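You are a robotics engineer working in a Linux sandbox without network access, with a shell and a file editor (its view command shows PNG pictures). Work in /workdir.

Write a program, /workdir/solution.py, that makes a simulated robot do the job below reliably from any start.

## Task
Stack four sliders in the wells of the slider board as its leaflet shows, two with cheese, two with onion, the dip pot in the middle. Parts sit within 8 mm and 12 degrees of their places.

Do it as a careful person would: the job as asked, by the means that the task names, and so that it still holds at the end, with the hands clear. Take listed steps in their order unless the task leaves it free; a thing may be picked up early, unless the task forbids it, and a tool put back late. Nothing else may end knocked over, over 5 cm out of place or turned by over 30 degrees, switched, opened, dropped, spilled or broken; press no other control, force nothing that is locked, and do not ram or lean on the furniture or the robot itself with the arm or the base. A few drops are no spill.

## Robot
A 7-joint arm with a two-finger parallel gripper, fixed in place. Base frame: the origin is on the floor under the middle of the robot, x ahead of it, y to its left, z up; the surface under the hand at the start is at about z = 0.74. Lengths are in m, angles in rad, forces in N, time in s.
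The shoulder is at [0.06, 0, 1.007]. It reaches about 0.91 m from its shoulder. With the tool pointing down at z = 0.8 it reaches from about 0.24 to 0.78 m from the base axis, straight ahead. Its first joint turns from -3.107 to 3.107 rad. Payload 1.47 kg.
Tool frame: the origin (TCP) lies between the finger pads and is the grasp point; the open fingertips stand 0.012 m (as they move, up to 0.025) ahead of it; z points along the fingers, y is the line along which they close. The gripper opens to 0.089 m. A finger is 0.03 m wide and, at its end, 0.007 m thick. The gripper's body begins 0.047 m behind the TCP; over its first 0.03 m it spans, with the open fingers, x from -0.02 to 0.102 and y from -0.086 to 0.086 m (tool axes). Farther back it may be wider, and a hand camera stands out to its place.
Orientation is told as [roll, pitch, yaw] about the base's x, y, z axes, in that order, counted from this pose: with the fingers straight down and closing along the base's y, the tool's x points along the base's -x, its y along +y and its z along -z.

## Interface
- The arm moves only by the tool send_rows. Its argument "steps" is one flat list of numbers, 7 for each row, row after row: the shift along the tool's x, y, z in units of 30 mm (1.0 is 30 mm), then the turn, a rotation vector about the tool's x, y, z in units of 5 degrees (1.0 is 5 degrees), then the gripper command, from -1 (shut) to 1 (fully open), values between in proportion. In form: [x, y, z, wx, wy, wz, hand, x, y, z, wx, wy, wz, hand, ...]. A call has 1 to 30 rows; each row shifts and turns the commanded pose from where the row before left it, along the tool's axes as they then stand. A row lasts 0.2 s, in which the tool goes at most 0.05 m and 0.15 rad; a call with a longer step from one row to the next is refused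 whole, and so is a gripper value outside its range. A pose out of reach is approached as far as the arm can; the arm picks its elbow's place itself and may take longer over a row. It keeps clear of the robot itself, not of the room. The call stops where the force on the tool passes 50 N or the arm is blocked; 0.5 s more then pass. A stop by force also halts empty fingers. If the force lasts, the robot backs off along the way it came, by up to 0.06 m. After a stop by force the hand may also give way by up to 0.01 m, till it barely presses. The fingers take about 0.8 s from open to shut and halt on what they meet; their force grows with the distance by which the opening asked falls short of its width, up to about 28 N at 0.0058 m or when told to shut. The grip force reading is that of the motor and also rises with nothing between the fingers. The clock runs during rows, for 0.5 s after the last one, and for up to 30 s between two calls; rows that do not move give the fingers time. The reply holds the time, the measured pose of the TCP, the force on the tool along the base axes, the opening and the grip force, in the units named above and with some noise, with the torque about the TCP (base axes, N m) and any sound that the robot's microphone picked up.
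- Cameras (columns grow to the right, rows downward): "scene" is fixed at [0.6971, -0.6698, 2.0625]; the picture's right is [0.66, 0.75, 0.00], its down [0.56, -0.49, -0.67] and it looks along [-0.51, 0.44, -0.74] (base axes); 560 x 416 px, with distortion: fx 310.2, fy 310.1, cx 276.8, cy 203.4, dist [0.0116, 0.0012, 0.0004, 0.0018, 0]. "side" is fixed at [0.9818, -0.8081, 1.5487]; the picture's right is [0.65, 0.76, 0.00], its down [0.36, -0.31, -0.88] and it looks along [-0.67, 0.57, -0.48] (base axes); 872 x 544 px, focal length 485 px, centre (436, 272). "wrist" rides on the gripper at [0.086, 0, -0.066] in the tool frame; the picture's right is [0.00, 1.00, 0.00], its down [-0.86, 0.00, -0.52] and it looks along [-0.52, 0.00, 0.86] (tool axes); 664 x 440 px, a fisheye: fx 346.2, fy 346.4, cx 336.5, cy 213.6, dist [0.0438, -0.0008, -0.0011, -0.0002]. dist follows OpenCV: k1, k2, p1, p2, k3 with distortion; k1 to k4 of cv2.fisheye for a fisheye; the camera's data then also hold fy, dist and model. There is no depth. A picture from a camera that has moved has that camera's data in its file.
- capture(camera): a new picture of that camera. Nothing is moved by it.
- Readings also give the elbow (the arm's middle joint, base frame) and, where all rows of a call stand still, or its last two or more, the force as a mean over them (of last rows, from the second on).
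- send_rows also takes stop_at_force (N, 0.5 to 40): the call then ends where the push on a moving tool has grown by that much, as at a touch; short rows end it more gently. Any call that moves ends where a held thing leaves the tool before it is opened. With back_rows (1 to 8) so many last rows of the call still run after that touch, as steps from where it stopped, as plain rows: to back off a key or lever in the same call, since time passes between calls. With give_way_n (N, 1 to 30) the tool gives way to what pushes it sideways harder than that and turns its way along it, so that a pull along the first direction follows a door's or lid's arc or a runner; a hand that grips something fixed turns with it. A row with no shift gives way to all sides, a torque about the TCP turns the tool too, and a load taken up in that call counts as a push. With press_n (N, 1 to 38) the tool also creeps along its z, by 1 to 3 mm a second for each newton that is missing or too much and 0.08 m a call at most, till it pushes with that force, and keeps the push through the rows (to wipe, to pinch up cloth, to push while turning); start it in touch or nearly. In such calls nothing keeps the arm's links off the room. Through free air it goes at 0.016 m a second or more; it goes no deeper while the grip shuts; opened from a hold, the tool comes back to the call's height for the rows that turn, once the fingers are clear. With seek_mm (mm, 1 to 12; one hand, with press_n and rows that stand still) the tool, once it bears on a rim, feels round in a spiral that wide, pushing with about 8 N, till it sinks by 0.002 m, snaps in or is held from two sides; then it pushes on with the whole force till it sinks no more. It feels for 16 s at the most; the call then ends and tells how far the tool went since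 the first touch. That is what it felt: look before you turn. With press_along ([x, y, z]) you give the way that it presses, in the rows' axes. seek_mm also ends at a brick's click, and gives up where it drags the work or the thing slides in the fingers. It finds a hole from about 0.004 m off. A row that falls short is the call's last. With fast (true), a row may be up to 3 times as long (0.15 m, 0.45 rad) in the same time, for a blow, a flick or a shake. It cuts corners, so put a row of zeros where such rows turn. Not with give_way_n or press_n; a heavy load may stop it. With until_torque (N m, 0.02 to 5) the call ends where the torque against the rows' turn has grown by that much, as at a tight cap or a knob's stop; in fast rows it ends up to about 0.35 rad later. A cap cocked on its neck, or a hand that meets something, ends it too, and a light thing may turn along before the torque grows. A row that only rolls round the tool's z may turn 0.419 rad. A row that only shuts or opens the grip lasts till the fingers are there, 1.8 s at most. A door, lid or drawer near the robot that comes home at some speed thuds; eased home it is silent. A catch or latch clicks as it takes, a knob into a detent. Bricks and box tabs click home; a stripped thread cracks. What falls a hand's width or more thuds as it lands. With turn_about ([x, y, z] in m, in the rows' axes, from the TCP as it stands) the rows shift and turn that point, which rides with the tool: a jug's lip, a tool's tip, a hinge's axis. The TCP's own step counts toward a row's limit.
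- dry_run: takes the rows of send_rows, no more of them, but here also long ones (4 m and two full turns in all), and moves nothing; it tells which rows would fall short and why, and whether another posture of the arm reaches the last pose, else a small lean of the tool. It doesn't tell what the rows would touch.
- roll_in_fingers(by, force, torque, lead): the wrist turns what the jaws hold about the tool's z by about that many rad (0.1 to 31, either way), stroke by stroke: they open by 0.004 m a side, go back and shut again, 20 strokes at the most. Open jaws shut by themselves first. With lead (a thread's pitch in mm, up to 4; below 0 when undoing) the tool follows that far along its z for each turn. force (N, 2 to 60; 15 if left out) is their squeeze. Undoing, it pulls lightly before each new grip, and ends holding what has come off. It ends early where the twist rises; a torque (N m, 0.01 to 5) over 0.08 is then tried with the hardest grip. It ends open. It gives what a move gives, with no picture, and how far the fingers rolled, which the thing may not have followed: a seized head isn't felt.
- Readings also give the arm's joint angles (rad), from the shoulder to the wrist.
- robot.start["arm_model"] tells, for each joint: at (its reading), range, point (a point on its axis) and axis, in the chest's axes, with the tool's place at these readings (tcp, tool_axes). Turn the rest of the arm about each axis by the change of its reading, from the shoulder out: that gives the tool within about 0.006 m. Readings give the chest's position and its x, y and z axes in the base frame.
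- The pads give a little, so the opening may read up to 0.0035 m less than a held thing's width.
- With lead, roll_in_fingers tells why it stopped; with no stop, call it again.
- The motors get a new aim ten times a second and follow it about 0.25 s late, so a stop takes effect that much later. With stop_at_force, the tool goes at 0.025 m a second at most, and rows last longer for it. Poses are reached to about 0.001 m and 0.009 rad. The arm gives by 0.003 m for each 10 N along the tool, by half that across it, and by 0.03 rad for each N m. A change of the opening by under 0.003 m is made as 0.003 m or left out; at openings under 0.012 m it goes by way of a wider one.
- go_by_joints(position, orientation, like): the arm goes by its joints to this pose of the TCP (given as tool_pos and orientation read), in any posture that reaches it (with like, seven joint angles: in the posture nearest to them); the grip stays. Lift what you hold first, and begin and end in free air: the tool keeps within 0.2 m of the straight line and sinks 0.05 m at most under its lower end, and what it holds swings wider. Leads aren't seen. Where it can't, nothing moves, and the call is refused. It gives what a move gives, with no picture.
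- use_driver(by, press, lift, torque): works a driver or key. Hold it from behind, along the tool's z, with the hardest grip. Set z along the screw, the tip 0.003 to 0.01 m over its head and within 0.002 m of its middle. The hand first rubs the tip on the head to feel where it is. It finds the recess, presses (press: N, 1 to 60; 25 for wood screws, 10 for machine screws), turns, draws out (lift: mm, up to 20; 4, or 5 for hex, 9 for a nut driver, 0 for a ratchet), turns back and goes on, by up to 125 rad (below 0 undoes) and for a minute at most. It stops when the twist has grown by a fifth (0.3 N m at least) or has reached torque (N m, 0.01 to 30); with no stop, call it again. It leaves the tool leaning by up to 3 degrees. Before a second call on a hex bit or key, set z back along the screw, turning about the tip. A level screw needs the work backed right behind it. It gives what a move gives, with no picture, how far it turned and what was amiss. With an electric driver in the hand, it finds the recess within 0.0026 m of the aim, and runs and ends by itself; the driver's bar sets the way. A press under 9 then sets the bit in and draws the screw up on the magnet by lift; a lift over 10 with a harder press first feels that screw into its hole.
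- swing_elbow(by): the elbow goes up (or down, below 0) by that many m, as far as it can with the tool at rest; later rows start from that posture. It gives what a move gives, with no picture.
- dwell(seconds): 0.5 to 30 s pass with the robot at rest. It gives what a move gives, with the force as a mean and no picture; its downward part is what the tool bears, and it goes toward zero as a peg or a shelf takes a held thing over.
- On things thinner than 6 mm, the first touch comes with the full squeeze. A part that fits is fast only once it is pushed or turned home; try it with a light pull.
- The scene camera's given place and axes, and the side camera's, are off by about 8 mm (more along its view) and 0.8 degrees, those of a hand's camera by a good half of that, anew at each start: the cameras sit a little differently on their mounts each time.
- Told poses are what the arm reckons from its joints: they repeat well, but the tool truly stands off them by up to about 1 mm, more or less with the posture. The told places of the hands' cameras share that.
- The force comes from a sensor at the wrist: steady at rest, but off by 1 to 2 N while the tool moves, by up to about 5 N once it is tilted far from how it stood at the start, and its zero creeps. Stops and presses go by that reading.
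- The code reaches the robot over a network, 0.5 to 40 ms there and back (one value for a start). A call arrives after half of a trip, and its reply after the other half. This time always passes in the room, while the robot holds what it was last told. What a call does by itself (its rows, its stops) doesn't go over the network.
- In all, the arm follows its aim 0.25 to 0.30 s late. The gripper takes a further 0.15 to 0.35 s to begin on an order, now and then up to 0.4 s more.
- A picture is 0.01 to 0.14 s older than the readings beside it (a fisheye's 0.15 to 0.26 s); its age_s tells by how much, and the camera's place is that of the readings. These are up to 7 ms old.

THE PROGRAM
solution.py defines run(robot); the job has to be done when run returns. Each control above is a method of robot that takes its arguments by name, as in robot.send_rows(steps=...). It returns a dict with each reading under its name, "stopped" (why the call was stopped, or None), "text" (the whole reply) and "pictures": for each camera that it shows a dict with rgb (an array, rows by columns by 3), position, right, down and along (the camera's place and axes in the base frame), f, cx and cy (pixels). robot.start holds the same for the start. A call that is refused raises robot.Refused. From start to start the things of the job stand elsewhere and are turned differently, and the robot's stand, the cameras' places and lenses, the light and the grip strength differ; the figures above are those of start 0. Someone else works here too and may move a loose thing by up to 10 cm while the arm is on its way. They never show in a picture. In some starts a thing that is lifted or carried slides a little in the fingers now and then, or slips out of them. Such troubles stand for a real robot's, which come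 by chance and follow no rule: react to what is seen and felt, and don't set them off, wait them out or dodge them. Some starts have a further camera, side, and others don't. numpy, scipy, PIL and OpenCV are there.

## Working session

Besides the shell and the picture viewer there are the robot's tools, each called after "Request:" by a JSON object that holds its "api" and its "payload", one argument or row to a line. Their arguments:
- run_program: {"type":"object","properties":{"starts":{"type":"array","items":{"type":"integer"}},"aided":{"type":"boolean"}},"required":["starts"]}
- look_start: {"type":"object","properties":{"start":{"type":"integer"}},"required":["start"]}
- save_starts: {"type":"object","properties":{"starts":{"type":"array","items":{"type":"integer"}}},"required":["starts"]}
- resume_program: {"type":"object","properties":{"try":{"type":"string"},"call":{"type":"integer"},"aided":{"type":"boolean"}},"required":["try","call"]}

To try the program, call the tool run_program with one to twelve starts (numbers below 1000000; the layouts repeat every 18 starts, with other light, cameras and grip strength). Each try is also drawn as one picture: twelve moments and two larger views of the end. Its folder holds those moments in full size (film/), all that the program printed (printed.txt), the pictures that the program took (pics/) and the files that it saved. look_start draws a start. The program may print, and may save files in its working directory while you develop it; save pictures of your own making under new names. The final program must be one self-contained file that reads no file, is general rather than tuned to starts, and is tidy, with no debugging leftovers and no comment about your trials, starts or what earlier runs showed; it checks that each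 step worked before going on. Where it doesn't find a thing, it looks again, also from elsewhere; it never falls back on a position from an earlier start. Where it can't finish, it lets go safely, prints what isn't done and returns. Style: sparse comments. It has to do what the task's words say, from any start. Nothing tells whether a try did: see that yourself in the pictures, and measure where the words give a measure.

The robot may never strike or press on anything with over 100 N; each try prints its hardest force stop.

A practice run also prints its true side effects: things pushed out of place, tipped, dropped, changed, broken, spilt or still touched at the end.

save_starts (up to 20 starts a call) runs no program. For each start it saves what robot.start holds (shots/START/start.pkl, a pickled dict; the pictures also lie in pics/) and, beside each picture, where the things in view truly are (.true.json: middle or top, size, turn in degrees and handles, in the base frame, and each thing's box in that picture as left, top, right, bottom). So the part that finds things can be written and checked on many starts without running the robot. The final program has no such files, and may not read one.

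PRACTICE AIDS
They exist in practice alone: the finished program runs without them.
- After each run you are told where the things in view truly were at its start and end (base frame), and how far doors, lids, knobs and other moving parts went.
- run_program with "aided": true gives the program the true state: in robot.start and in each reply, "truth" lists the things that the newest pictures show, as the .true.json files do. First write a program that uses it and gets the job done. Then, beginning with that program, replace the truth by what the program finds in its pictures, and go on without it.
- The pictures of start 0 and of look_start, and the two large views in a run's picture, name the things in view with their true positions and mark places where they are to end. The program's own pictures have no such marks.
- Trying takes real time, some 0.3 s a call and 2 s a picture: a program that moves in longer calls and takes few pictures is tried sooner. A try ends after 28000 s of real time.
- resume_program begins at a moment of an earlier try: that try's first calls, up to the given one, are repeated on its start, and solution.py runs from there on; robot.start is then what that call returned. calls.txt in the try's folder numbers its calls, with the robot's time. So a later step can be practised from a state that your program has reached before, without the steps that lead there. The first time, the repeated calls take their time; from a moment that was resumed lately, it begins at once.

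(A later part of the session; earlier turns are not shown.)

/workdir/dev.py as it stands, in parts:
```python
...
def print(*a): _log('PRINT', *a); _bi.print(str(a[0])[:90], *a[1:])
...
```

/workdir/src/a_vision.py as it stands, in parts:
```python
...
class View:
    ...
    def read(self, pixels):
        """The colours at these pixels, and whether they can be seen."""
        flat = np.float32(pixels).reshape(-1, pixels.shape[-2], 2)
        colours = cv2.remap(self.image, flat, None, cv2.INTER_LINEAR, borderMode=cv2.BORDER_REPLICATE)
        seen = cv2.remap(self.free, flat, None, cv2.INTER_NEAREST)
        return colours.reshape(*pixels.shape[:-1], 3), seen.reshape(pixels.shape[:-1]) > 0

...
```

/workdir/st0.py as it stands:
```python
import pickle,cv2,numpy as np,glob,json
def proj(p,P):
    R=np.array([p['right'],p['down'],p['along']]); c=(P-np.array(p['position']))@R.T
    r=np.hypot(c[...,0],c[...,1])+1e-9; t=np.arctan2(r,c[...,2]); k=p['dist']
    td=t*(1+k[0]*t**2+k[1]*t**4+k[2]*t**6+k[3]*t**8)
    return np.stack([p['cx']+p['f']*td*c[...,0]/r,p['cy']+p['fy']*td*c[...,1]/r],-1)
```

View /workdir/runs/019_start21/film.png

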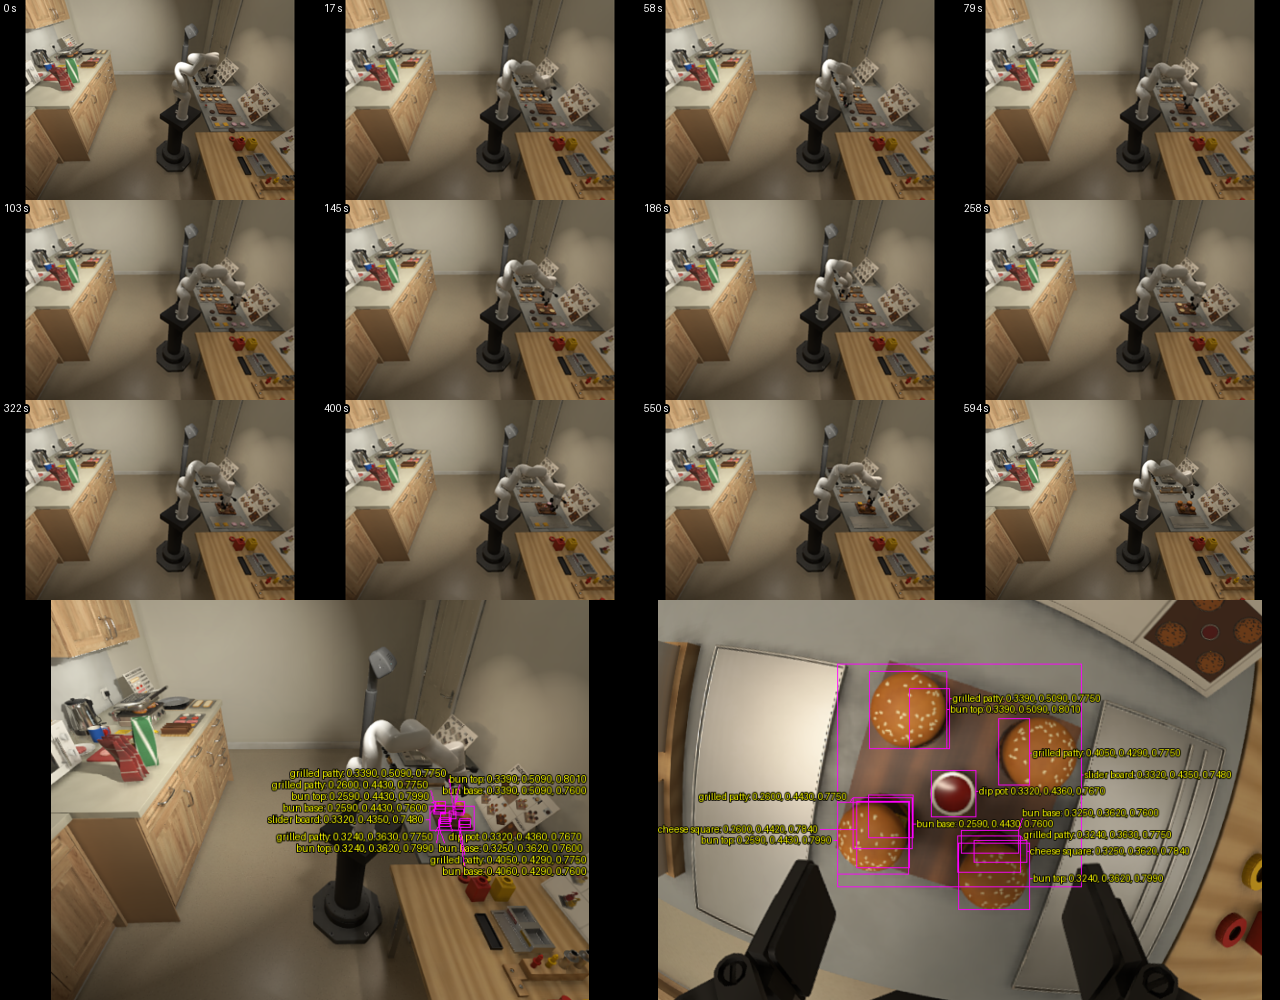

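```bash
cd /workdir && for r in 019_start18 019_start21; do awk '/PICK/{k=$3} /GRIPPED/ && $4>7 {print FILENAME, NR, k, $0}' runs/$r/trace.txt; done; for r in 019_start18 019_start21; do for n in $(awk '/GRIPPED/ && $4>12 {print NR}' runs/$r/trace.txt); do echo == $r; sed -n "$((n-12)),$((n+8))p" runs/$r/trace.txt | cut -c1-150; done; done
```

```text
runs/019_start18/trace.txt 83 pot   77.2 GRIPPED 0.0351 9.2
runs/019_start18/trace.txt 414 patty  338.1 GRIPPED 0.0524 21.5
runs/019_start18/trace.txt 675 top  542.5 GRIPPED 0.0532 21.1
runs/019_start21/trace.txt 82 pot   70.0 GRIPPED 0.0356 10.0
runs/019_start21/trace.txt 454 onion  360.2 GRIPPED 0.0445 19.3
== 019_start18
 326.6    . 243 [0.4175, 0.2088, 0.7697] [-0.002, -0.002, -2.613] F [-0.6, -0.2, 3.0] w 0.0524 21.1 q 0.9 0.2 -0.3 2.5 0.1 0.5 -0.1 
 327.7    . 244 [0.4174, 0.2087, 0.7698] [-0.002, 0.0, -2.613] F [0.9, 0.9, 2.0] w 0.0524 21.3 q 0.9 0.2 -0.3 2.5 0.1 0.5 -0.1 
 328.7    . 245 [0.4171, 0.2084, 0.7697] [-0.002, -0.002, -2.613] F [0.3, 0.4, 3.0] w 0.0524 21.8 q 0.9 0.2 -0.3 2.5 0.1 0.5 -0.1 
 329.8    . 246 [0.4171, 0.2084, 0.7697] [-0.002, -0.002, -2.613] F [0.2, 0.2, 2.8] w 0.0524 21.5 q 0.9 0.2 -0.3 2.5 0.1 0.5 -0.1 
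 330.8    . 247 [0.4171, 0.2084, 0.7697] [-0.002, -0.002, -2.613] F [0.2, 0.5, 2.9] w 0.0524 21.1 q 0.9 0.2 -0.3 2.5 0.1 0.5 -0.1 
 331.8    . 248 [0.4171, 0.2084, 0.7697] [-0.002, -0.002, -2.613] F [0.1, 0.4, 2.8] w 0.0524 21.5 q 0.9 0.2 -0.3 2.5 0.1 0.5 -0.1 
 332.9    . 249 [0.4171, 0.2084, 0.7697] [-0.002, -0.002, -2.613] F [0.2, 0.2, 3.1] w 0.0524 21.4 q 0.9 0.2 -0.3 2.5 0.1 0.5 -0.1 
 333.9    . 250 [0.4171, 0.2084, 0.7697] [-0.002, -0.002, -2.613] F [0.1, 0.2, 2.8] w 0.0524 21.4 q 0.9 0.2 -0.3 2.5 0.1 0.5 -0.1 
 334.9    . 251 [0.4171, 0.2084, 0.7697] [-0.002, -0.002, -2.613] F [0.3, 0.2, 2.8] w 0.0524 21.5 q 0.9 0.2 -0.3 2.5 0.1 0.5 -0.1 
 336.0    . 252 [0.4171, 0.2084, 0.7697] [-0.002, -0.002, -2.613] F [0.1, 0.2, 2.8] w 0.0524 21.7 q 0.9 0.2 -0.3 2.5 0.1 0.5 -0.1 
 337.0    . 253 [0.4171, 0.2084, 0.7697] [-0.002, -0.002, -2.613] F [0.2, 0.2, 2.9] w 0.0524 21.2 q 0.9 0.2 -0.3 2.5 0.1 0.5 -0.1 
 338.1    . 254 [0.4171, 0.2084, 0.7697] [-0.002, -0.002, -2.613] F [0.2, 0.2, 2.9] w 0.0524 21.5 q 0.9 0.2 -0.3 2.5 0.1 0.5 -0.1 
 338.1 GRIPPED 0.0524 21.5
 338.1 PLACE (-1, -1) patty [453.9, 392.9, 767.1] lean 0.0 sup 0.00 ERR [-75.1, -72.1, -0.9] tilt 0
 338.7    . 255 [0.4165, 0.2074, 0.7785] [-0.002, -0.003, -2.613] F [0.0, 0.2, -0.9] w 0.0524 21.3 q 0.9 0.2 -0.3 2.5 0.1 0.5 -0.1 stopped in row 1: t
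 339.9    . 256 [0.417, 0.2083, 0.8235] [-0.002, -0.002, -2.613] F [0.2, 0.2, -0.9] w 0.0524 21.2 q 0.9 0.1 -0.3 2.4 0.0 0.7 -0.0 
 342.1    . 257 [0.454, 0.3932, 0.8227] [0.0, -0.007, -2.375] F [0.3, 0.2, -0.4] w 0.0524 20.9 q 0.9 0.5 -0.2 1.9 0.1 0.8 -0.1 
 343.5    . 258 [0.4538, 0.3921, 0.8074] [0.0, -0.005, -2.375] F [0.2, 0.2, -0.5] w 0.0524 21.1 q 1.0 0.5 -0.2 1.9 0.1 0.8 -0.1 
 344.6    . 259 [0.4539, 0.3923, 0.8078] [-0.002, -0.005, -2.375] F [0.0, 0.3, -0.6] w 0.0524 20.8 q 1.0 0.5 -0.2 1.9 0.1 0.8 -0.1 
 344.6 PIC 45
 344.6 HOLD0 patty [453.6, 392.7, 781.7] lean 0.2 sup 0.86 ERR [-0.4, 0.7, -0.3] tilt 0
== 019_start18
 531.0    . 396 [0.2628, 0.6589, 0.7665] [-0.002, 0.0, -1.871] F [0.1, 0.1, 0.4] w 0.0532 21.3 q 1.3 1.0 0.0 1.1 -0.0 1.1 0.0 
 532.1    . 397 [0.2628, 0.6589, 0.7665] [-0.002, 0.0, -1.871] F [0.2, 0.0, 0.5] w 0.0532 21.5 q 1.3 1.0 0.0 1.1 -0.0 1.1 0.0 
 533.1    . 398 [0.2628, 0.6589, 0.7665] [-0.002, 0.0, -1.871] F [0.3, 0.0, 0.3] w 0.0532 20.7 q 1.3 1.0 0.0 1.1 -0.0 1.1 0.0 
 534.2    . 399 [0.2628, 0.6589, 0.7665] [-0.002, 0.0, -1.871] F [0.1, -0.2, 0.6] w 0.0532 20.9 q 1.3 1.0 0.0 1.1 -0.0 1.1 0.0 
 535.2    . 400 [0.2628, 0.6589, 0.7665] [-0.002, 0.0, -1.871] F [0.3, 0.1, 0.3] w 0.0532 21.2 q 1.3 1.0 0.0 1.1 -0.0 1.1 0.0 
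 536.2    . 401 [0.2628, 0.6589, 0.7665] [-0.002, 0.0, -1.871] F [0.3, 0.0, 0.6] w 0.0532 20.8 q 1.3 1.0 0.0 1.1 -0.0 1.1 0.0 
 537.3    . 402 [0.2628, 0.6589, 0.7665] [-0.002, 0.0, -1.871] F [0.1, 0.0, 0.5] w 0.0532 20.1 q 1.3 1.0 0.0 1.1 -0.0 1.1 0.0 
 538.3    . 403 [0.2628, 0.6589, 0.7665] [-0.002, 0.0, -1.871] F [0.2, 0.0, 0.5] w 0.0532 20.9 q 1.3 1.0 0.0 1.1 -0.0 1.1 0.0 
 539.4    . 404 [0.2628, 0.6589, 0.7665] [-0.002, 0.0, -1.871] F [0.0, 0.0, 0.5] w 0.0532 21.0 q 1.3 1.0 0.0 1.1 -0.0 1.1 0.0 
 540.4    . 405 [0.2628, 0.6589, 0.7665] [-0.002, 0.0, -1.871] F [0.2, -0.1, 0.7] w 0.0532 21.5 q 1.3 1.0 0.0 1.1 -0.0 1.1 0.0 
 541.4    . 406 [0.2628, 0.6589, 0.7665] [-0.002, 0.0, -1.871] F [0.2, -0.1, 0.7] w 0.0532 21.3 q 1.3 1.0 0.0 1.1 -0.0 1.1 0.0 
 542.5    . 407 [0.2628, 0.6589, 0.7665] [-0.002, 0.0, -1.871] F [0.2, 0.0, 0.5] w 0.0532 21.1 q 1.3 1.0 0.0 1.1 -0.0 1.1 0.0 
 542.5 GRIPPED 0.0532 21.1
 542.5 PLACE (-1, -1) top [453.9, 393.1, 786.1] lean 0.0 sup 0.00 ERR [-74.1, -72.9, -2.4] tilt 0
 543.2    . 408 [0.2627, 0.6579, 0.7763] [-0.002, -0.002, -1.871] F [0.0, 0.0, -0.7] w 0.0532 20.5 q 1.3 1.0 0.0 1.1 -0.0 1.1 0.0 stopped in row 1: th
 544.8    . 409 [0.2626, 0.6585, 0.8253] [-0.002, 0.0, -1.871] F [0.0, 0.0, -0.5] w 0.0532 21.2 q 1.3 0.9 0.0 1.0 -0.0 1.2 0.0 
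 548.2    . 410 [0.453, 0.3929, 0.8271] [-0.003, 0.002, -2.368] F [0.3, 0.1, -0.5] w 0.0532 21.1 q 0.9 0.5 -0.2 1.9 0.1 0.8 -0.1 
 549.0    . 411 [0.4531, 0.3925, 0.8237] [-0.003, 0.0, -2.368] F [0.3, 0.2, -0.4] w 0.0532 21.0 q 0.9 0.5 -0.2 1.9 0.1 0.8 -0.1 
 550.0    . 412 [0.4532, 0.3926, 0.8241] [-0.003, 0.002, -2.368] F [0.3, 0.3, -0.4] w 0.0532 21.2 q 0.9 0.5 -0.2 1.9 0.1 0.8 -0.1 
 550.0 PIC 69
 550.0 HOLD0 top [453.8, 392.6, 800.5] lean 0.1 sup 0.95 ERR [-0.2, -0.4, -1.0] tilt 0
== 019_start21
 349.0    . 265 [0.5551, 0.3144, 0.7747] [-0.002, 0.281, -2.574] F [-0.1, 0.0, 0.4] w 0.0445 19.8 q 0.8 0.5 -0.3 2.0 0.4 0.3 -0.3 
 350.1    . 266 [0.5551, 0.3144, 0.7747] [-0.002, 0.281, -2.574] F [0.0, 0.1, 0.3] w 0.0445 20.0 q 0.8 0.5 -0.3 2.0 0.4 0.3 -0.3 
 351.1    . 267 [0.5551, 0.3144, 0.7747] [-0.002, 0.281, -2.574] F [0.0, 0.0, 0.4] w 0.0445 19.8 q 0.8 0.5 -0.3 2.0 0.4 0.3 -0.3 
 352.1    . 268 [0.5551, 0.3144, 0.7747] [-0.002, 0.281, -2.574] F [0.0, 0.0, 0.5] w 0.0445 19.2 q 0.8 0.5 -0.3 2.0 0.4 0.3 -0.3 
 353.1    . 269 [0.5551, 0.3144, 0.7747] [-0.002, 0.281, -2.574] F [-0.1, 0.0, 0.5] w 0.0445 19.7 q 0.8 0.5 -0.3 2.0 0.4 0.3 -0.3 
 354.1    . 270 [0.5551, 0.3144, 0.7747] [-0.002, 0.281, -2.574] F [0.0, 0.0, 0.4] w 0.0445 19.3 q 0.8 0.5 -0.3 2.0 0.4 0.3 -0.3 
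 355.1    . 271 [0.5551, 0.3144, 0.7747] [-0.002, 0.281, -2.574] F [0.0, 0.0, 0.4] w 0.0445 19.5 q 0.8 0.5 -0.3 2.0 0.4 0.3 -0.3 
 356.1    . 272 [0.5551, 0.3144, 0.7747] [-0.002, 0.281, -2.574] F [-0.1, 0.0, 0.4] w 0.0445 20.0 q 0.8 0.5 -0.3 2.0 0.4 0.3 -0.3 
 357.2    . 273 [0.5551, 0.3144, 0.7747] [-0.002, 0.281, -2.574] F [0.0, 0.0, 0.4] w 0.0445 20.0 q 0.8 0.5 -0.3 2.0 0.4 0.3 -0.3 
 358.2    . 274 [0.5551, 0.3144, 0.7747] [-0.002, 0.281, -2.574] F [0.0, 0.0, 0.4] w 0.0445 20.0 q 0.8 0.5 -0.3 2.0 0.4 0.3 -0.3 
 359.2    . 275 [0.5551, 0.3144, 0.7747] [-0.002, 0.281, -2.574] F [-0.1, 0.0, 0.4] w 0.0445 19.2 q 0.8 0.5 -0.3 2.0 0.4 0.3 -0.3 
 360.2    . 276 [0.5551, 0.3144, 0.7747] [-0.002, 0.281, -2.574] F [0.0, 0.1, 0.4] w 0.0445 19.3 q 0.8 0.5 -0.3 2.0 0.4 0.3 -0.3 
 360.2 GRIPPED 0.0445 19.3
 360.2 PLACE (1, 1) onion [338.8, 508.8, 782.8] lean 0.0 sup 0.00 ERR [-157.2, 253.8, 34.3] tilt 0
 360.7    . 277 [0.5551, 0.3143, 0.7774] [-0.002, 0.281, -2.574] F [-0.1, 0.2, -0.2] w 0.0445 19.9 q 0.8 0.5 -0.3 2.0 0.4 0.3 -0.3 stopped in row 1: t
 362.1    . 278 [0.5546, 0.3141, 0.8225] [-0.002, 0.281, -2.574] F [-0.2, 0.2, -0.2] w 0.0445 19.8 q 0.9 0.4 -0.3 2.0 0.3 0.4 -0.2 
 365.1    . 279 [0.3388, 0.5091, 0.8227] [-0.002, 0.281, -2.456] F [-0.2, 0.0, 0.1] w 0.0445 19.5 q 1.4 0.4 -0.4 2.0 0.1 0.4 0.4 
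 365.9    . 280 [0.3388, 0.5092, 0.8217] [-0.002, 0.281, -2.457] F [-0.1, 0.1, 0.1] w 0.0445 19.5 q 1.4 0.4 -0.4 2.0 0.1 0.4 0.4 
 366.9    . 281 [0.3389, 0.5092, 0.8217] [-0.002, 0.281, -2.457] F [-0.1, 0.2, 0.1] w 0.0445 19.6 q 1.4 0.4 -0.4 2.0 0.1 0.4 0.4 
 366.9 PIC 49
 366.9 HOLD0 onion [339.3, 509.1, 797.6] lean 0.0 sup 0.94 ERR [-156.7, 254.1, 49.1] tilt 0
```

```bash
cd /workdir && for r in 019_start18 019_start21; do for n in $(awk '/GRIPPED/ && $4>12 {print NR}' runs/$r/trace.txt); do echo == $r; sed -n "$((n-19)),$((n-11))p" runs/$r/trace.txt | cut -c1-230; done; done; python - <<'E'
import re,glob
# squeeze sequences during closing
import collections
out=collections.defaultdict(list)
for f in sorted(glob.glob('runs/01[4789]*/trace.txt')):
    L=open(f).read().split('\n'); seq=[];kind=None
    for l in L:
        m=re.search(r'PICK (\w+)',l)
        if m: kind=m[1]; seq=[]
        if 'settle_pose' in l: seq=[]
        m=re.search(r' w (\S+) (\S+) q',l)
        if m: seq.append((float(m[1]),float(m[2])))
        if 'GRIPPED' in l: out[kind].append((f[5:16],seq)); seq=[]
for k,v in out.items():
    mx=[max(s for w,s in q) for f,q in v]
    print(k,len(v),'peak>8:',sum(m>8 for m in mx),'peak>15',sum(m>15 for m in mx),'final>8',sum(q[-1][1]>8 for f,q in v))
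for k in ('top','base'):
  n=0
  for f,q in out[k]:
    if max(s for w,s in q)>8 and n<14: n+=1; print(k,f,' '.join('%.1f/%.1f'%(w*1000,s) for w,s in q[:9]))
for f,q in out['top'][:8]: print('ok',f,' '.join('%.1f/%.1f'%(w*1000,s) for w,s in q[:9]))
E
```

```text
== 019_start18
 319.7 PIC 44
 319.7 follow patty [417.2, 208.9, 743.7] lean 0.0 sup 0.81 ERR [0.2, -0.1, -0.3] tilt 0
 319.7 settle_pose patty [417.0, 208.9, 743.6] lean 0.0 sup 0.86 ERR [-0.0, -0.1, -0.4] tilt 0
 321.7    . 239 [0.4172, 0.2084, 0.769] [-0.002, -0.004, -2.613] F [0.2, 0.1, -0.2] w 0.0699 0.1 q 0.9 0.2 -0.3 2.5 0.1 0.5 -0.1 
 323.5    . 240 [0.4172, 0.2085, 0.7693] [-0.002, -0.004, -2.613] F [-0.1, 0.0, 0.9] w 0.054 8.6 q 0.9 0.2 -0.3 2.5 0.1 0.5 -0.1 
 324.6    . 241 [0.4173, 0.2086, 0.7692] [-0.002, -0.002, -2.613] F [-0.4, -0.4, 1.7] w 0.0543 8.2 q 0.9 0.2 -0.3 2.5 0.1 0.5 -0.1 
 325.6    . 242 [0.4174, 0.2087, 0.7697] [-0.002, -0.002, -2.613] F [-0.6, -0.6, 3.3] w 0.0524 20.9 q 0.9 0.2 -0.3 2.5 0.1 0.5 -0.1 
 326.6    . 243 [0.4175, 0.2088, 0.7697] [-0.002, -0.002, -2.613] F [-0.6, -0.2, 3.0] w 0.0524 21.1 q 0.9 0.2 -0.3 2.5 0.1 0.5 -0.1 
 327.7    . 244 [0.4174, 0.2087, 0.7698] [-0.002, 0.0, -2.613] F [0.9, 0.9, 2.0] w 0.0524 21.3 q 0.9 0.2 -0.3 2.5 0.1 0.5 -0.1 
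== 019_start18
 521.5 PIC 68
 521.5 follow top [263.3, 659.0, 742.8] lean 0.0 sup 0.94 ERR [0.3, -1.0, -0.7] tilt 0
 521.5 settle_pose top [263.3, 659.1, 742.9] lean 0.0 sup 0.95 ERR [0.3, -0.9, -0.6] tilt 0
 524.4    . 392 [0.2637, 0.6585, 0.7664] [-0.002, 0.0, -1.871] F [0.3, -0.1, -0.1] w 0.0699 0.1 q 1.3 1.0 0.0 1.1 -0.0 1.1 0.0 
 527.9    . 393 [0.2627, 0.6589, 0.7659] [-0.002, 0.0, -1.871] F [0.0, 0.1, -0.2] w 0.0548 1.9 q 1.3 1.0 0.0 1.1 -0.0 1.1 0.0 stopped in row 4: the held thing left the tool; the commanded pose is 
 529.0    . 394 [0.2629, 0.6589, 0.7663] [-0.002, 0.0, -1.871] F [0.2, -0.1, -0.1] w 0.0543 1.9 q 1.3 1.0 0.0 1.1 -0.0 1.1 0.0 
 530.0    . 395 [0.2628, 0.6589, 0.7665] [-0.002, 0.0, -1.871] F [0.2, -0.1, 0.5] w 0.0532 20.5 q 1.3 1.0 0.0 1.1 -0.0 1.1 0.0 
 531.0    . 396 [0.2628, 0.6589, 0.7665] [-0.002, 0.0, -1.871] F [0.1, 0.1, 0.4] w 0.0532 21.3 q 1.3 1.0 0.0 1.1 -0.0 1.1 0.0 
 532.1    . 397 [0.2628, 0.6589, 0.7665] [-0.002, 0.0, -1.871] F [0.2, 0.0, 0.5] w 0.0532 21.5 q 1.3 1.0 0.0 1.1 -0.0 1.1 0.0 
== 019_start21
 342.3 PIC 48
 342.3 follow onion [555.1, 313.9, 750.0] lean 0.0 sup 0.95 ERR [59.1, 58.9, 1.5] tilt 0
 342.3 settle_pose onion [555.5, 314.2, 750.6] lean 0.0 sup 0.94 ERR [59.5, 59.2, 2.1] tilt 0
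 344.2    . 261 [0.555, 0.3144, 0.7752] [0.0, 0.279, -2.575] F [-0.1, 0.2, 0.3] w 0.0636 0.1 q 0.8 0.5 -0.3 2.0 0.4 0.3 -0.3 
 346.0    . 262 [0.555, 0.3144, 0.7755] [0.0, 0.281, -2.574] F [-0.2, -0.1, 0.8] w 0.0476 7.9 q 0.8 0.5 -0.3 2.0 0.4 0.3 -0.3 
 347.0    . 263 [0.5551, 0.3144, 0.7756] [-0.002, 0.281, -2.574] F [-0.6, -0.1, 2.3] w 0.0476 13.2 q 0.8 0.5 -0.3 2.0 0.4 0.3 -0.3 
 348.0    . 264 [0.555, 0.3144, 0.7747] [-0.002, 0.279, -2.574] F [-0.2, 0.0, 0.5] w 0.0445 20.2 q 0.8 0.5 -0.3 2.0 0.4 0.3 -0.3 
 349.0    . 265 [0.5551, 0.3144, 0.7747] [-0.002, 0.281, -2.574] F [-0.1, 0.0, 0.4] w 0.0445 19.8 q 0.8 0.5 -0.3 2.0 0.4 0.3 -0.3 
 350.1    . 266 [0.5551, 0.3144, 0.7747] [-0.002, 0.281, -2.574] F [0.0, 0.1, 0.3] w 0.0445 20.0 q 0.8 0.5 -0.3 2.0 0.4 0.3 -0.3 
pot 28 peak>8: 13 peak>15 0 final>8 11
base 110 peak>8: 7 peak>15 3 final>8 0
patty 106 peak>8: 4 peak>15 2 final>8 1
onion 54 peak>8: 1 peak>15 1 final>8 1
cheese 53 peak>8: 1 peak>15 1 final>8 0
top 106 peak>8: 9 peak>15 2 final>8 1
top 014_start5/ 70.4/0.0 62.7/0.1 53.8/13.9 57.3/1.8 52.8/20.8 54.4/2.3 54.4/2.7 54.4/2.3
top 017_start10 70.3/0.1 54.3/7.8 54.0/9.9 54.7/2.7 54.7/3.0 54.7/2.4
top 018_start16 70.4/0.0 54.3/9.6 54.8/3.1 54.8/3.9 54.8/3.9
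top 018_start17 69.9/0.1 54.4/10.4 54.8/3.4 54.8/4.8 54.8/3.7
top 018_start17 69.9/0.0 54.4/10.0 54.8/3.0 54.8/3.7 54.8/3.8
top 019_start18 69.9/0.1 53.7/13.6 54.3/2.5 54.3/2.4 54.3/2.9
top 019_start18 69.9/0.1 54.8/1.9 54.3/1.9 53.2/20.5 53.2/21.3 53.2/21.5 53.2/20.7 53.2/20.9 53.2/21.2
top 019_start24 70.0/0.1 54.8/8.4 55.2/4.1 55.2/4.3 55.2/3.7
top 019_start25 69.8/0.0 69.8/0.0 54.7/9.6 55.1/5.3 55.1/5.2 55.1/5.3
base 014_start1/ 70.4/0.0 54.0/10.3 52.8/22.9 54.5/3.3 54.5/2.6 54.5/3.5
base 014_start4/ 69.6/0.0 53.1/24.1 54.7/4.1 54.7/4.2 54.7/4.4
base 014_start5/ 70.1/0.1 54.7/9.9 55.0/5.6 55.0/5.3 55.0/5.8
base 014_start5/ 70.1/0.0 54.7/9.3 55.0/5.6 55.0/5.0 55.0/5.3
base 018_start14 69.7/0.1 54.0/10.1 52.7/23.3 54.4/3.6 54.4/3.1 54.4/3.2
base 018_start17 69.9/0.0 53.6/8.5 62.8/0.1 54.4/2.2 54.4/2.4 54.4/2.6
base 019_start24 70.0/0.0 54.0/10.1 54.0/8.5 54.5/2.8 54.5/3.0 54.5/2.9
ok 014_start1/ 70.0/0.1 70.0/0.0 55.2/4.7 55.2/4.1 55.2/4.8
ok 014_start1/ 70.8/0.1 70.8/0.1 55.2/4.3 55.2/4.2 55.2/5.2
ok 014_start1/ 70.4/0.0 54.5/2.8 54.5/3.1 54.5/3.0
ok 014_start1/ 70.0/0.0 54.5/2.9 54.5/3.6 54.5/3.3
ok 014_start2/ 69.9/0.0 69.9/0.0 54.7/3.7 54.7/3.8 54.7/4.0
ok 014_start2/ 70.3/0.1 55.1/3.3 55.1/3.2 55.1/3.4
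ok 014_start2/ 70.3/0.1 54.3/2.8 54.3/2.8 54.3/2.6
ok 014_start2/ 69.9/0.1 69.9/0.0 55.1/3.9 55.1/4.3 55.1/4.2
```

```bash
cd /workdir && ls runs | head -40 | tr '\n' ' '; for f in m2.py m3.py base.py; do echo "== $f"; head -60 $f; done; for d in runs/00[2-5]*; do echo == $d; head -c 2500 $d/printed.txt; done
```

```text
002_start11 003_start0 004_start0 005_start11 006_start0 006_start1 006_start10 006_start12 006_start2 006_start3 006_start4 006_start5 006_start6 006_start7 006_start8 006_start9 007_start11 007_start13 007_start14 007_start15 007_start16 007_start17 008_start13 009_start13 010_start3 011_start3 012_start3 013_start0 013_start3 014_start1 014_start2 014_start3 014_start4 014_start5 014_start6 015_start4 016_start4 017_start10 017_start11 017_start4 == m2.py
import sys,pickle,cv2,numpy as np
k=int(sys.argv[1]); ims=[]
for s in [0,1,2,3,4,5,6,7,8,9,10,12]:
    L=pickle.load(open(f'runs/006_start{s}/log.pkl','rb'))
    im=np.ascontiguousarray(L[k]['pic']['rgb'][:,:,::-1]); cv2.putText(im,f"{s}",(4,16),0,0.55,(0,255,0),1); ims.append(im)
cv2.imwrite('v/a.png',np.vstack([np.hstack(ims[i:i+3]) for i in range(0,12,3)]))
== m3.py
import sys,pickle,cv2,numpy as np
from st0 import proj
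rows=[]
for s in [0,3,12]:
    L=pickle.load(open(f'runs/006_start{s}/log.pkl','rb')); r=[]
    for l in L[7:13]:
        ts=[t for t in l['truth'] if t['name']==l['tag']]; t=min(ts,key=lambda t:np.hypot(*(np.array(t['centre'][:2])-l['p'][:2])))
        uv=proj(l['pic'],np.array(t['centre']))
        c=cv2.getRectSubPix(np.ascontiguousarray(l['pic']['rgb'][:,:,::-1]),(160,160),tuple(map(float,uv)))
        r.append(cv2.resize(c,None,fx=2,fy=2,interpolation=cv2.INTER_CUBIC))
    rows.append(np.hstack(r))
cv2.imwrite('v/a.png',np.vstack(rows))
== base.py
import numpy as np, pickle
from scipy.spatial.transform import Rotation as Rot
R0=np.diag([-1.,1,-1])
def Rz(a): return Rot.from_euler('z',a,degrees=True).as_matrix()
def tool(yaw,tilt=0): return Rz(yaw)@R0@Rot.from_euler('y',tilt,degrees=True).as_matrix()
def tip(w):
    y=0.035465-(0.0887-w)/2
    return 0.0123+np.sqrt(0.055**2-y*y)-0.042039
def az(p): return np.degrees(np.arctan2(p[1],p[0]-0.06))
def need(p):
    r=np.hypot(p[0]-0.06,p[1])
    for t in range(0,50):
        a=np.radians(t)
        if np.hypot(r-0.076*np.cos(a)-0.247*np.sin(a),p[2]+0.247*np.cos(a)-0.076*np.sin(a)-1.007)<0.635: return t
    return 50
class Arm:
    def __init__(s,robot): s.r=robot; s.hand=1.0; s.take(robot.start); s.q=np.array([*s.p,np.degrees(robot.start['orientation'][2]),0]); s.cR=s.R; s.log=[]
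    def take(s,r):
        s.last=r; s.p=np.array(r['tool_pos']); s.R=Rot.from_euler('xyz',r['orientation']).as_matrix()@R0; return r
    def say(s,tag=''):
        r=s.last; print(tag,'t',r['time'],r['tool_pos'],r['orientation'],'F',r['contact_force'],'w',r['grip_width'],'gf',r['gripper_force'],r['stopped'] or '')
    def move(s,p,yaw=None,tilt=None,step=0.04,rest=0,**kw):
        q=np.array([*p,s.q[3] if yaw is None else yaw,s.q[4] if tilt is None else tilt],float); d=q-s.q
        n=int(max(1,np.ceil(np.linalg.norm(d[:3])/step),np.ceil(np.linalg.norm(d[3:])/7.5)))
        rows=[]; C=s.cR
        for i in range(n):
            N=tool(*(s.q+d*(i+1)/n)[3:])
            rows.append([*(C.T@d[:3]/n/0.03),*(np.degrees(Rot.from_matrix(C.T@N).as_rotvec())/5),s.hand]); C=N
        rows+=[[0]*6+[s.hand]]*rest
        for i in range(0,len(rows),30):
            r=s.take(s.r.send_rows(steps=[float(x) for row in rows[i:i+30] for x in row],**kw))
            if r['stopped']: break
        if r['stopped']:
            s.q=s.q+d*((s.p-s.q[:3])@d[:3])/(d[:3]@d[:3]); s.cR=tool(*s.q[3:]); print('STOP',r['stopped'])
        else: s.q=q; s.cR=C
        if np.linalg.norm(s.p-s.q[:3])>0.002: print('OFF',s.p,s.q,r['text'])
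        return r
    def grip(s,w,n=1):
        s.hand=float(np.clip(2*w/0.0887-1,-1,1))
        return s.take(s.r.send_rows(steps=([0]*6+[s.hand])*n))
    def pic(s,tag=''):
        c=s.r.capture(camera='wrist'); s.log.append(dict(tag=tag,pic=c['pictures']['wrist'],truth=c.get('truth'),p=s.p,R=s.R,w=s.last['grip_width'],j=s.last['joint angles'],q=s.q.copy())); return c
    def save(s): pickle.dump(s.log,open('log.pkl','wb'))
== runs/002_start11
== runs/003_start0
time: 3.2
tool_pos: [0.5305, 0.5143, 0.974]
orientation: [1.11, 0.262, -0.328]
contact_force: [-0.4, -0.2, -0.2]
ft_torque: [0.05, 0.0, -0.07]
grip_width: 0.0887
gripper_force: 0.0
joint angles: [0.239, 0.778, 0.391, 1.442, -1.836, -0.59, -0.106]
elbow: [0.289, 0.076, 1.1811]
chest position: [0.0001, 0.0, 1.0072]
chest axes: [[1.0, -0.0001, 0.0], [0.0001, 1.0, 0.0], [0.0, 0.0, 1.0]]
taken
time: 6.3
tool_pos: [0.4873, 0.6796, 0.8581]
orientation: [1.114, 0.256, -0.327]
contact_force: [-0.3, 0.1, -0.3]
ft_torque: [0.04, 0.01, -0.06]
grip_width: 0.0887
gripper_force: 0.0
joint angles: [0.396, 1.255, 0.757, 1.319, -0.956, -0.192, -1.278]
elbow: [0.3138, 0.1448, 1.0621]
chest position: [0.0001, 0.0, 1.0072]
chest axes: [[1.0, 0.0001, 0.0], [-0.0001, 1.0, 0.0], [0.0, 0.0, 1.0]]
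taken
time: 8.7
tool_pos: [0.5896, 0.5715, 0.8585]
orientation: [1.108, 0.264, -0.327]
contact_force: [-0.2, -0.5, -0.2]
ft_torque: [0.08, 0.01, -0.04]
grip_width: 0.0887
gripper_force: 0.0
joint angles: [-0.051, 1.482, 1.19, 1.426, -0.977, 0.094, -1.737]
elbow: [0.356, 0.0342, 1.013]
chest position: [0.0001, -0.0001, 1.0072]
chest axes: [[1.0, -0.0002, 0.0], [0.0002, 1.0, 0.0], [0.0, 0.0, 1.0]]
taken
time: 11.1
tool_pos: [0.6804, 0.477, 0.8579]
orientation: [1.107, 0.26, -0.332]
contact_force: [-0.3, -0.2, -0.1]
ft_torque: [0.04, 0.01, -0.07]
grip_width: 0.0887
gripper_force: 0.0
joint angles: [-0.227, 1.585, 1.349, 1.342, -0.761, 0.332, -2.14]
elbow: [0.3571, -0.016, 0.9919]
chest position: [0.0001, 0.0, 1.0072]
chest axes: [[1.0, -0.0001, 0.0], [0.0001, 1.0, 0.0], [0.0, 0.0, 1.0]]
taken
time: 13.7
tool_pos: [0.5635, 0.6854, 0.9613]
orientation: [1.11, 0.26, -0.332]
contact_force: [0.0, -0.1, -0.3]
ft_torque: [0.05, 0.03, -0.02]
grip_width: 0.0887
gripper_force: 0.0
joint angles: [0.328, 1.319, 1.119, 1.072, -0.74, 0.204, -1.691]
elbow: [0.3191, 0.138, 1.058]
chest position: [0.0001, 0.0001, 1.0072]
chest axes: [[1.0, 0.0002, 0.0], [-0.0002, 1.0, 0.0], [0.0, 0.0, 1.0]]
taken
time: 16.8
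tool_pos: [0.7019, 0.5404, 0.962]
orientation: [1.112, 0.258, -0.326]
contact_force: [0.0, 0.0, -0.1]
ft_torque: [0.02, 0.04, -0.03]
grip_width: 0.0887
gripper_force: 0.0
joint angles: [0.047, 1.408, 1.326, 0.99, -0.525, 0.482, -2.162]
elbow: [0.3481, 0.0648, 1.042]
chest position: [0.0001, 0.0, 1.0072]
chest axes: [[1.0, 0.0, 0.0], [0.0, 1.0, 0.0], [0.0, 0.0, 1.0]]
taken
time: 20.9
tool_pos: [0.3696, 0.371, 1.0999]
orientation: [0.002, -0.004, -0.784]
contact_force: [-0.1, 0.0, 0.1]
ft_torque: [0.0, 0.0,== runs/004_start0
time: 4.0
tool_pos: [0.2901, 0.2694, 0.85]
orientation: [-0.005, 0.002, -2.358]
contact_force: [0.1, 0.1, 0.1]
ft_torque: [-0.02, 0.01, -0.01]
grip_width: 0.0887
gripper_force: 0.0
joint angles: [0.785, -0.195, 0.079, 2.621, 0.031, 0.712, 0.052]
elbow: [0.053, -0.001, 1.3051]
joints allow a turn about the tool's z of: [3.142, -3.142]
chest position: [0.0001, 0.0, 1.0072]
chest axes: [[1.0, 0.0, 0.0], [0.0, 1.0, 0.0], [0.0, 0.0, 1.0]] ['stopped', 'text', 'time', 'tool_pos', 'orientation', 'contact_force', 'ft_torque', 'grip_width', 'gripper_force', 'joint angles', 'elbow', "joints allow a turn about the tool's z of", 'chest position', 'chest axes', 'truth', 'pictures'] []
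 t 4.0 [0.2901, 0.2694, 0.85] [-0.005, 0.002, -2.358] F [0.1, 0.1, 0.1] w 0.0887 gf 0.0 None
grip 0.0887 t 4.8 [0.2898, 0.2695, 0.8502] [-0.005, 0.002, -2.354] F [-0.1, -0.1, -0.2] w 0.0887 gf 0.1 None
  dwell t 5.8 [0.2898, 0.2695, 0.8502] [-0.005, 0.002, -2.354] F [-0.1, 0.1, -0.3] w 0.0887 gf 0.1 None
  at t 6.7 [0.2902, 0.2898, 0.7748] [0.003, -0.005, -2.355] F [-0.4, 0.2, -0.2] w 0.0887 gf 0.2 None
  touch t 10.0 [0.2902, 0.2904, 0.7523] [0.003, -0.002, -2.355] F [0.2, 0.0, 0.8] w 0.0887 gf 0.0 stopped in row 13: the force on the tool changed by as much as was asked; the commanded pose now lies on the row's line, as far along as the tool got
  dwell t 11.0 [0.2902, 0.2904, 0.7523] [0.003, -0.002, -2.355] F [0.5, -0.1, 0.5] w 0.0887 gf 0.0 None
grip 0.0700 t 13.1 [0.2898, 0.2898, 0.7899] [0.004, 0.005, -2.359] F [-0.1, 0.2, 0.1] w 0.0701 gf 0.1 None
  dwell t 14.1 [0.2898, 0.2898, 0.7898] [0.004, 0.005, -2.359] F [-0.1, 0.4, 0.2] w 0.0701 gf 0.1 None
  at t 14.9 [0.2905, 0.2897, 0.775] [-0.005, 0.002, -2.358] F [-0.1, 0.2, -0.2] w 0.0701 gf 0.0 None
  touch t 17.6 [0.2903, 0.29, 0.7589] [-0.005, 0.002, -2.358] F [0.6, 0.0, 0.4] w 0.0701 gf 0.0 stopped in row 11: the force on the tool changed by as much as was asked; the commanded pose now lies on the row's line, as far along as the tool got
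  dwell t 18.6 [0.2902, 0.2899, 0.7589] [-0.005, 0.002, -2.358] F [0.1, 0.1, 0.2] w 0.0701 gf 0.3 None
grip 0.0560 t 20.8 [0.29, 0.29, 0.7897] [0.004, -0.007, -2.355] F [-0.3, 0.3, 0.0] w 0.0561 gf 0.0 None
  dwell t 21.8 [0.29, 0.29, 0.7898] [0.003, -0.005, -2.354] F [-0.2, 0.2, -0.3] w 0.0561 gf 0.1 None
  at t 22.5 [0.2902, 0.2905, 0.7753] [0.004, 0.002, -2.355] F [0.2, 0.0, 0.0] w 0.0561 gf 0.0 None
  touch t 24.9 [0.2904, 0.2906, 0.7616] [0.002, 0.002, -2.355] F [-0.3, 0.0, 0.7] w 0.0561 gf 0.0== runs/005_start11
<class 'list'> [{'name': 'slider board', 'centre': [0.366, 0.451, 0.748], 'size': [0.18, 0.18, 0.017], 'yaw': -48.0, 'tilt': 0, 'foot_top_z': [0.74, 0.757]}]
bun base down t 7.4 [0.1636, 0.3249, 0.7643] [0.001, 0.002, -2.354] F [0.0, -0.2, 0.3] w 0.0699 gf 0.1 
  short 2.0 t 9.8 [0.1634, 0.3246, 0.7656] [0.001, 0.002, -2.354] F [0.2, 0.0, 0.6] w 0.0552 gf 2.4 
     dwell t 10.8 [0.1634, 0.3246, 0.7656] [0.001, 0.002, -2.354] F [0.2, 0.1, 0.6] w 0.0552 gf 2.3 
  short 3.0 t 13.2 [0.1636, 0.3246, 0.7647] [0.001, 0.002, -2.354] F [0.0, 0.3, 0.5] w 0.0552 gf 4.6 
     dwell t 14.2 [0.1636, 0.3246, 0.7647] [0.001, 0.002, -2.354] F [-0.2, 0.1, 0.6] w 0.0552 gf 3.6 
  short 4.0 t 16.5 [0.1636, 0.3246, 0.7648] [0.001, 0.002, -2.354] F [-0.2, 0.0, 0.5] w 0.0552 gf 5.3 
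     dwell t 17.6 [0.1636, 0.3246, 0.7648] [0.001, 0.002, -2.354] F [0.0, 0.2, 0.6] w 0.0552 gf 4.7 
  short 5.0 t 19.9 [0.1636, 0.3247, 0.7651] [0.001, 0.002, -2.354] F [-0.2, 0.1, 1.3] w 0.0548 gf 6.9 
     dwell t 20.9 [0.1636, 0.3247, 0.7651] [0.001, 0.002, -2.354] F [-0.2, 0.2, 1.4] w 0.0548 gf 7.3 
  short 6.0 t 23.5 [0.1635, 0.3248, 0.7654] [0.001, 0.002, -2.354] F [-0.2, 0.1, 1.4] w 0.0544 gf 10.4 
     dwell t 24.5 [0.1635, 0.3248, 0.7654] [0.001, 0.002, -2.354] F [0.0, 0.3, 1.5] w 0.0544 gf 10.2 
  lifted t 26.1 [0.163, 0.325, 0.805] [0.001, 0.002, -2.354] F [0.1, 0.1, 0.1] w 0.0544 gf 10.0 
[{'name': 'bun base', 'centre': [0.163, 0.325, 0.787], 'size': [0.056, 0.056, 0.016], 'yaw': 115.0, 'tilt': 0, 'foot_top_z': [0.779, 0.795]}]
bun top down t 33.5 [0.0343, 0.4982, 0.7679] [0.001, 0.002, -2.354] F [0.0, 0.3, 0.3] w 0.0703 gf 0.0 
  short 1.0 t 35.8 [0.0343, 0.4981, 0.7679] [0.001, 0.002, -2.354] F [0.1, 0.1, 0.5] w 0.0556 gf 0.6 
     dwell t 36.9 [0.0343, 0.4981, 0.7679] [0.001, 0.002, -2.354] F [0.1, 0.2, 0.1] w 0.0556 gf 0.1 
  short 2.0 t 40.2 [0.0343, 0.498, 0.7683] [0.001, 0.002, -2.354] F [0.2, -0.1, 0.3] w 0.0615 gf 1.3 stopped in row 1: the held thing left the tool; the commanded pose is now the measured one
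     dwell t 41.2 [0.0344, 0.498, 0.7689] [0.001, 0.002, -2.354] F [0.3, 0.0, 0.4] w 0.0536 gf 22.0 
  short 3.0 t 43.2 [0.0344, 0.498, 0.7689] [0.001, 0.002, -2.354] F [0.0, 0.1, 0.6] w 0.0552 gf 4.3 
     dwell t 44.2 [0.0344, 0.498, 0.7689] [0.001, 0.002, -2.354] F [-0.1, 0.2, 0.6] w 0.0552 gf 4.7 
  short 4.0 t 46.6 [0.0344, 0.4978, 0.7684] [0.004, 0.0, -2.354] F [0.1, 0.0, 0.6] w 0.0552 gf 5.3 
     dwell t 47.6 [0.0344, 0.4978, 0.7684] [0.004, 0.0, -2.354] F [0.2, 0.2, head: cannot open 'runs/002_start11/printed.txt' for reading: No such file or directory
```

```bash
cd /workdir && grep -n -B3 -A6 ' 524.4' runs/019_start18/calls.txt | cut -c1-160 | head -20
cat > g1.py <<'E'
import numpy as np
def run(robot):
    def hand(w): return min(2*w/0.0887-1,1)
    def rows(ws): return robot.send_rows(steps=[float(x) for w in ws for x in [0]*6+[hand(w/1000)]])
    def f(r): return '%.1f/%.1f%s'%(r['grip_width']*1000,r['gripper_force'],'!' if r['stopped'] else '')
    S={'A4':[[65.75,61.5,57.25,53]],'B1':[[53]],'C59':[[59],[53]],'D57':[[57.2],[53]],'B52':[[52]],'C59_52':[[59],[52]],'E':[[58],[54.5],[51.5]]}
    for rep in range(14):
        for name,calls in S.items():
            rows([70]); robot.dwell(seconds=0.5)
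            out=[]
            for c in calls:
                r=rows(c); out.append(f(r))
                if c is not calls[-1]: out.append(f(robot.dwell(seconds=0.5))+' |')
            for i in range(3): out.append(f(robot.dwell(seconds=0.5)))
            print(name,' '.join(out))
    rows([70])
E
cp g1.py solution.py
```

```text
389-389 520.5 s send_rows
390-390 521.5 s dwell
391-391 521.6 s capture
392:392 524.4 s send_rows
393-393 527.9 s send_rows
394-394 529.0 s dwell
395-395 530.0 s dwell
396-396 531.0 s dwell
397-397 532.1 s dwell
398-398 533.1 s dwell
```

```bash
cd /workdir && n=$(grep -n GRIPPED runs/019_start18/trace.txt | sed -n 2p | cut -d: -f1); sed -n "$((n-9)),$((n))p" runs/019_start18/trace.txt | cut -c1-130
```

```text
  99.2    . 74 [0.326, 0.6039, 0.7883] [0.0, 0.033, -2.248] F [0.3, 0.0, -0.1] w 0.0697 0.1 q 1.3 0.8 -0.2 1.4 0.2 0.9 0.2 
 100.2    . 75 [0.326, 0.6039, 0.7887] [0.0, 0.033, -2.248] F [0.3, 0.0, -0.3] w 0.0697 0.0 q 1.3 0.8 -0.2 1.4 0.2 0.9 0.2 
 100.2 PIC 16
 100.2 follow base [326.0, 603.1, 743.1] lean 0.0 sup 0.84 ERR [0.0, -0.9, -0.9] tilt 0
 100.2 settle_pose base [326.2, 603.4, 743.3] lean 0.0 sup 0.80 ERR [0.2, -0.6, -0.7] tilt 0
 102.1    . 77 [0.326, 0.6037, 0.772] [0.0, 0.033, -2.248] F [0.2, -0.1, 0.0] w 0.0697 0.1 q 1.3 0.9 -0.2 1.4 0.2 0.9 0.2 
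 103.7    . 78 [0.3259, 0.6037, 0.7722] [0.0, 0.033, -2.248] F [0.3, 0.0, 0.1] w 0.0551 4.5 q 1.3 0.9 -0.2 1.4 0.2 0.9 0.2 
 104.7    . 79 [0.3259, 0.6037, 0.7722] [0.0, 0.033, -2.248] F [0.3, -0.1, 0.4] w 0.0551 4.6 q 1.3 0.9 -0.2 1.4 0.2 0.9 0.2 
 105.8    . 80 [0.3259, 0.6037, 0.7722] [0.0, 0.033, -2.248] F [0.3, 0.0, 0.5] w 0.0551 3.8 q 1.3 0.9 -0.2 1.4 0.2 0.9 0.2 
 105.8 GRIPPED 0.0551 3.8
```

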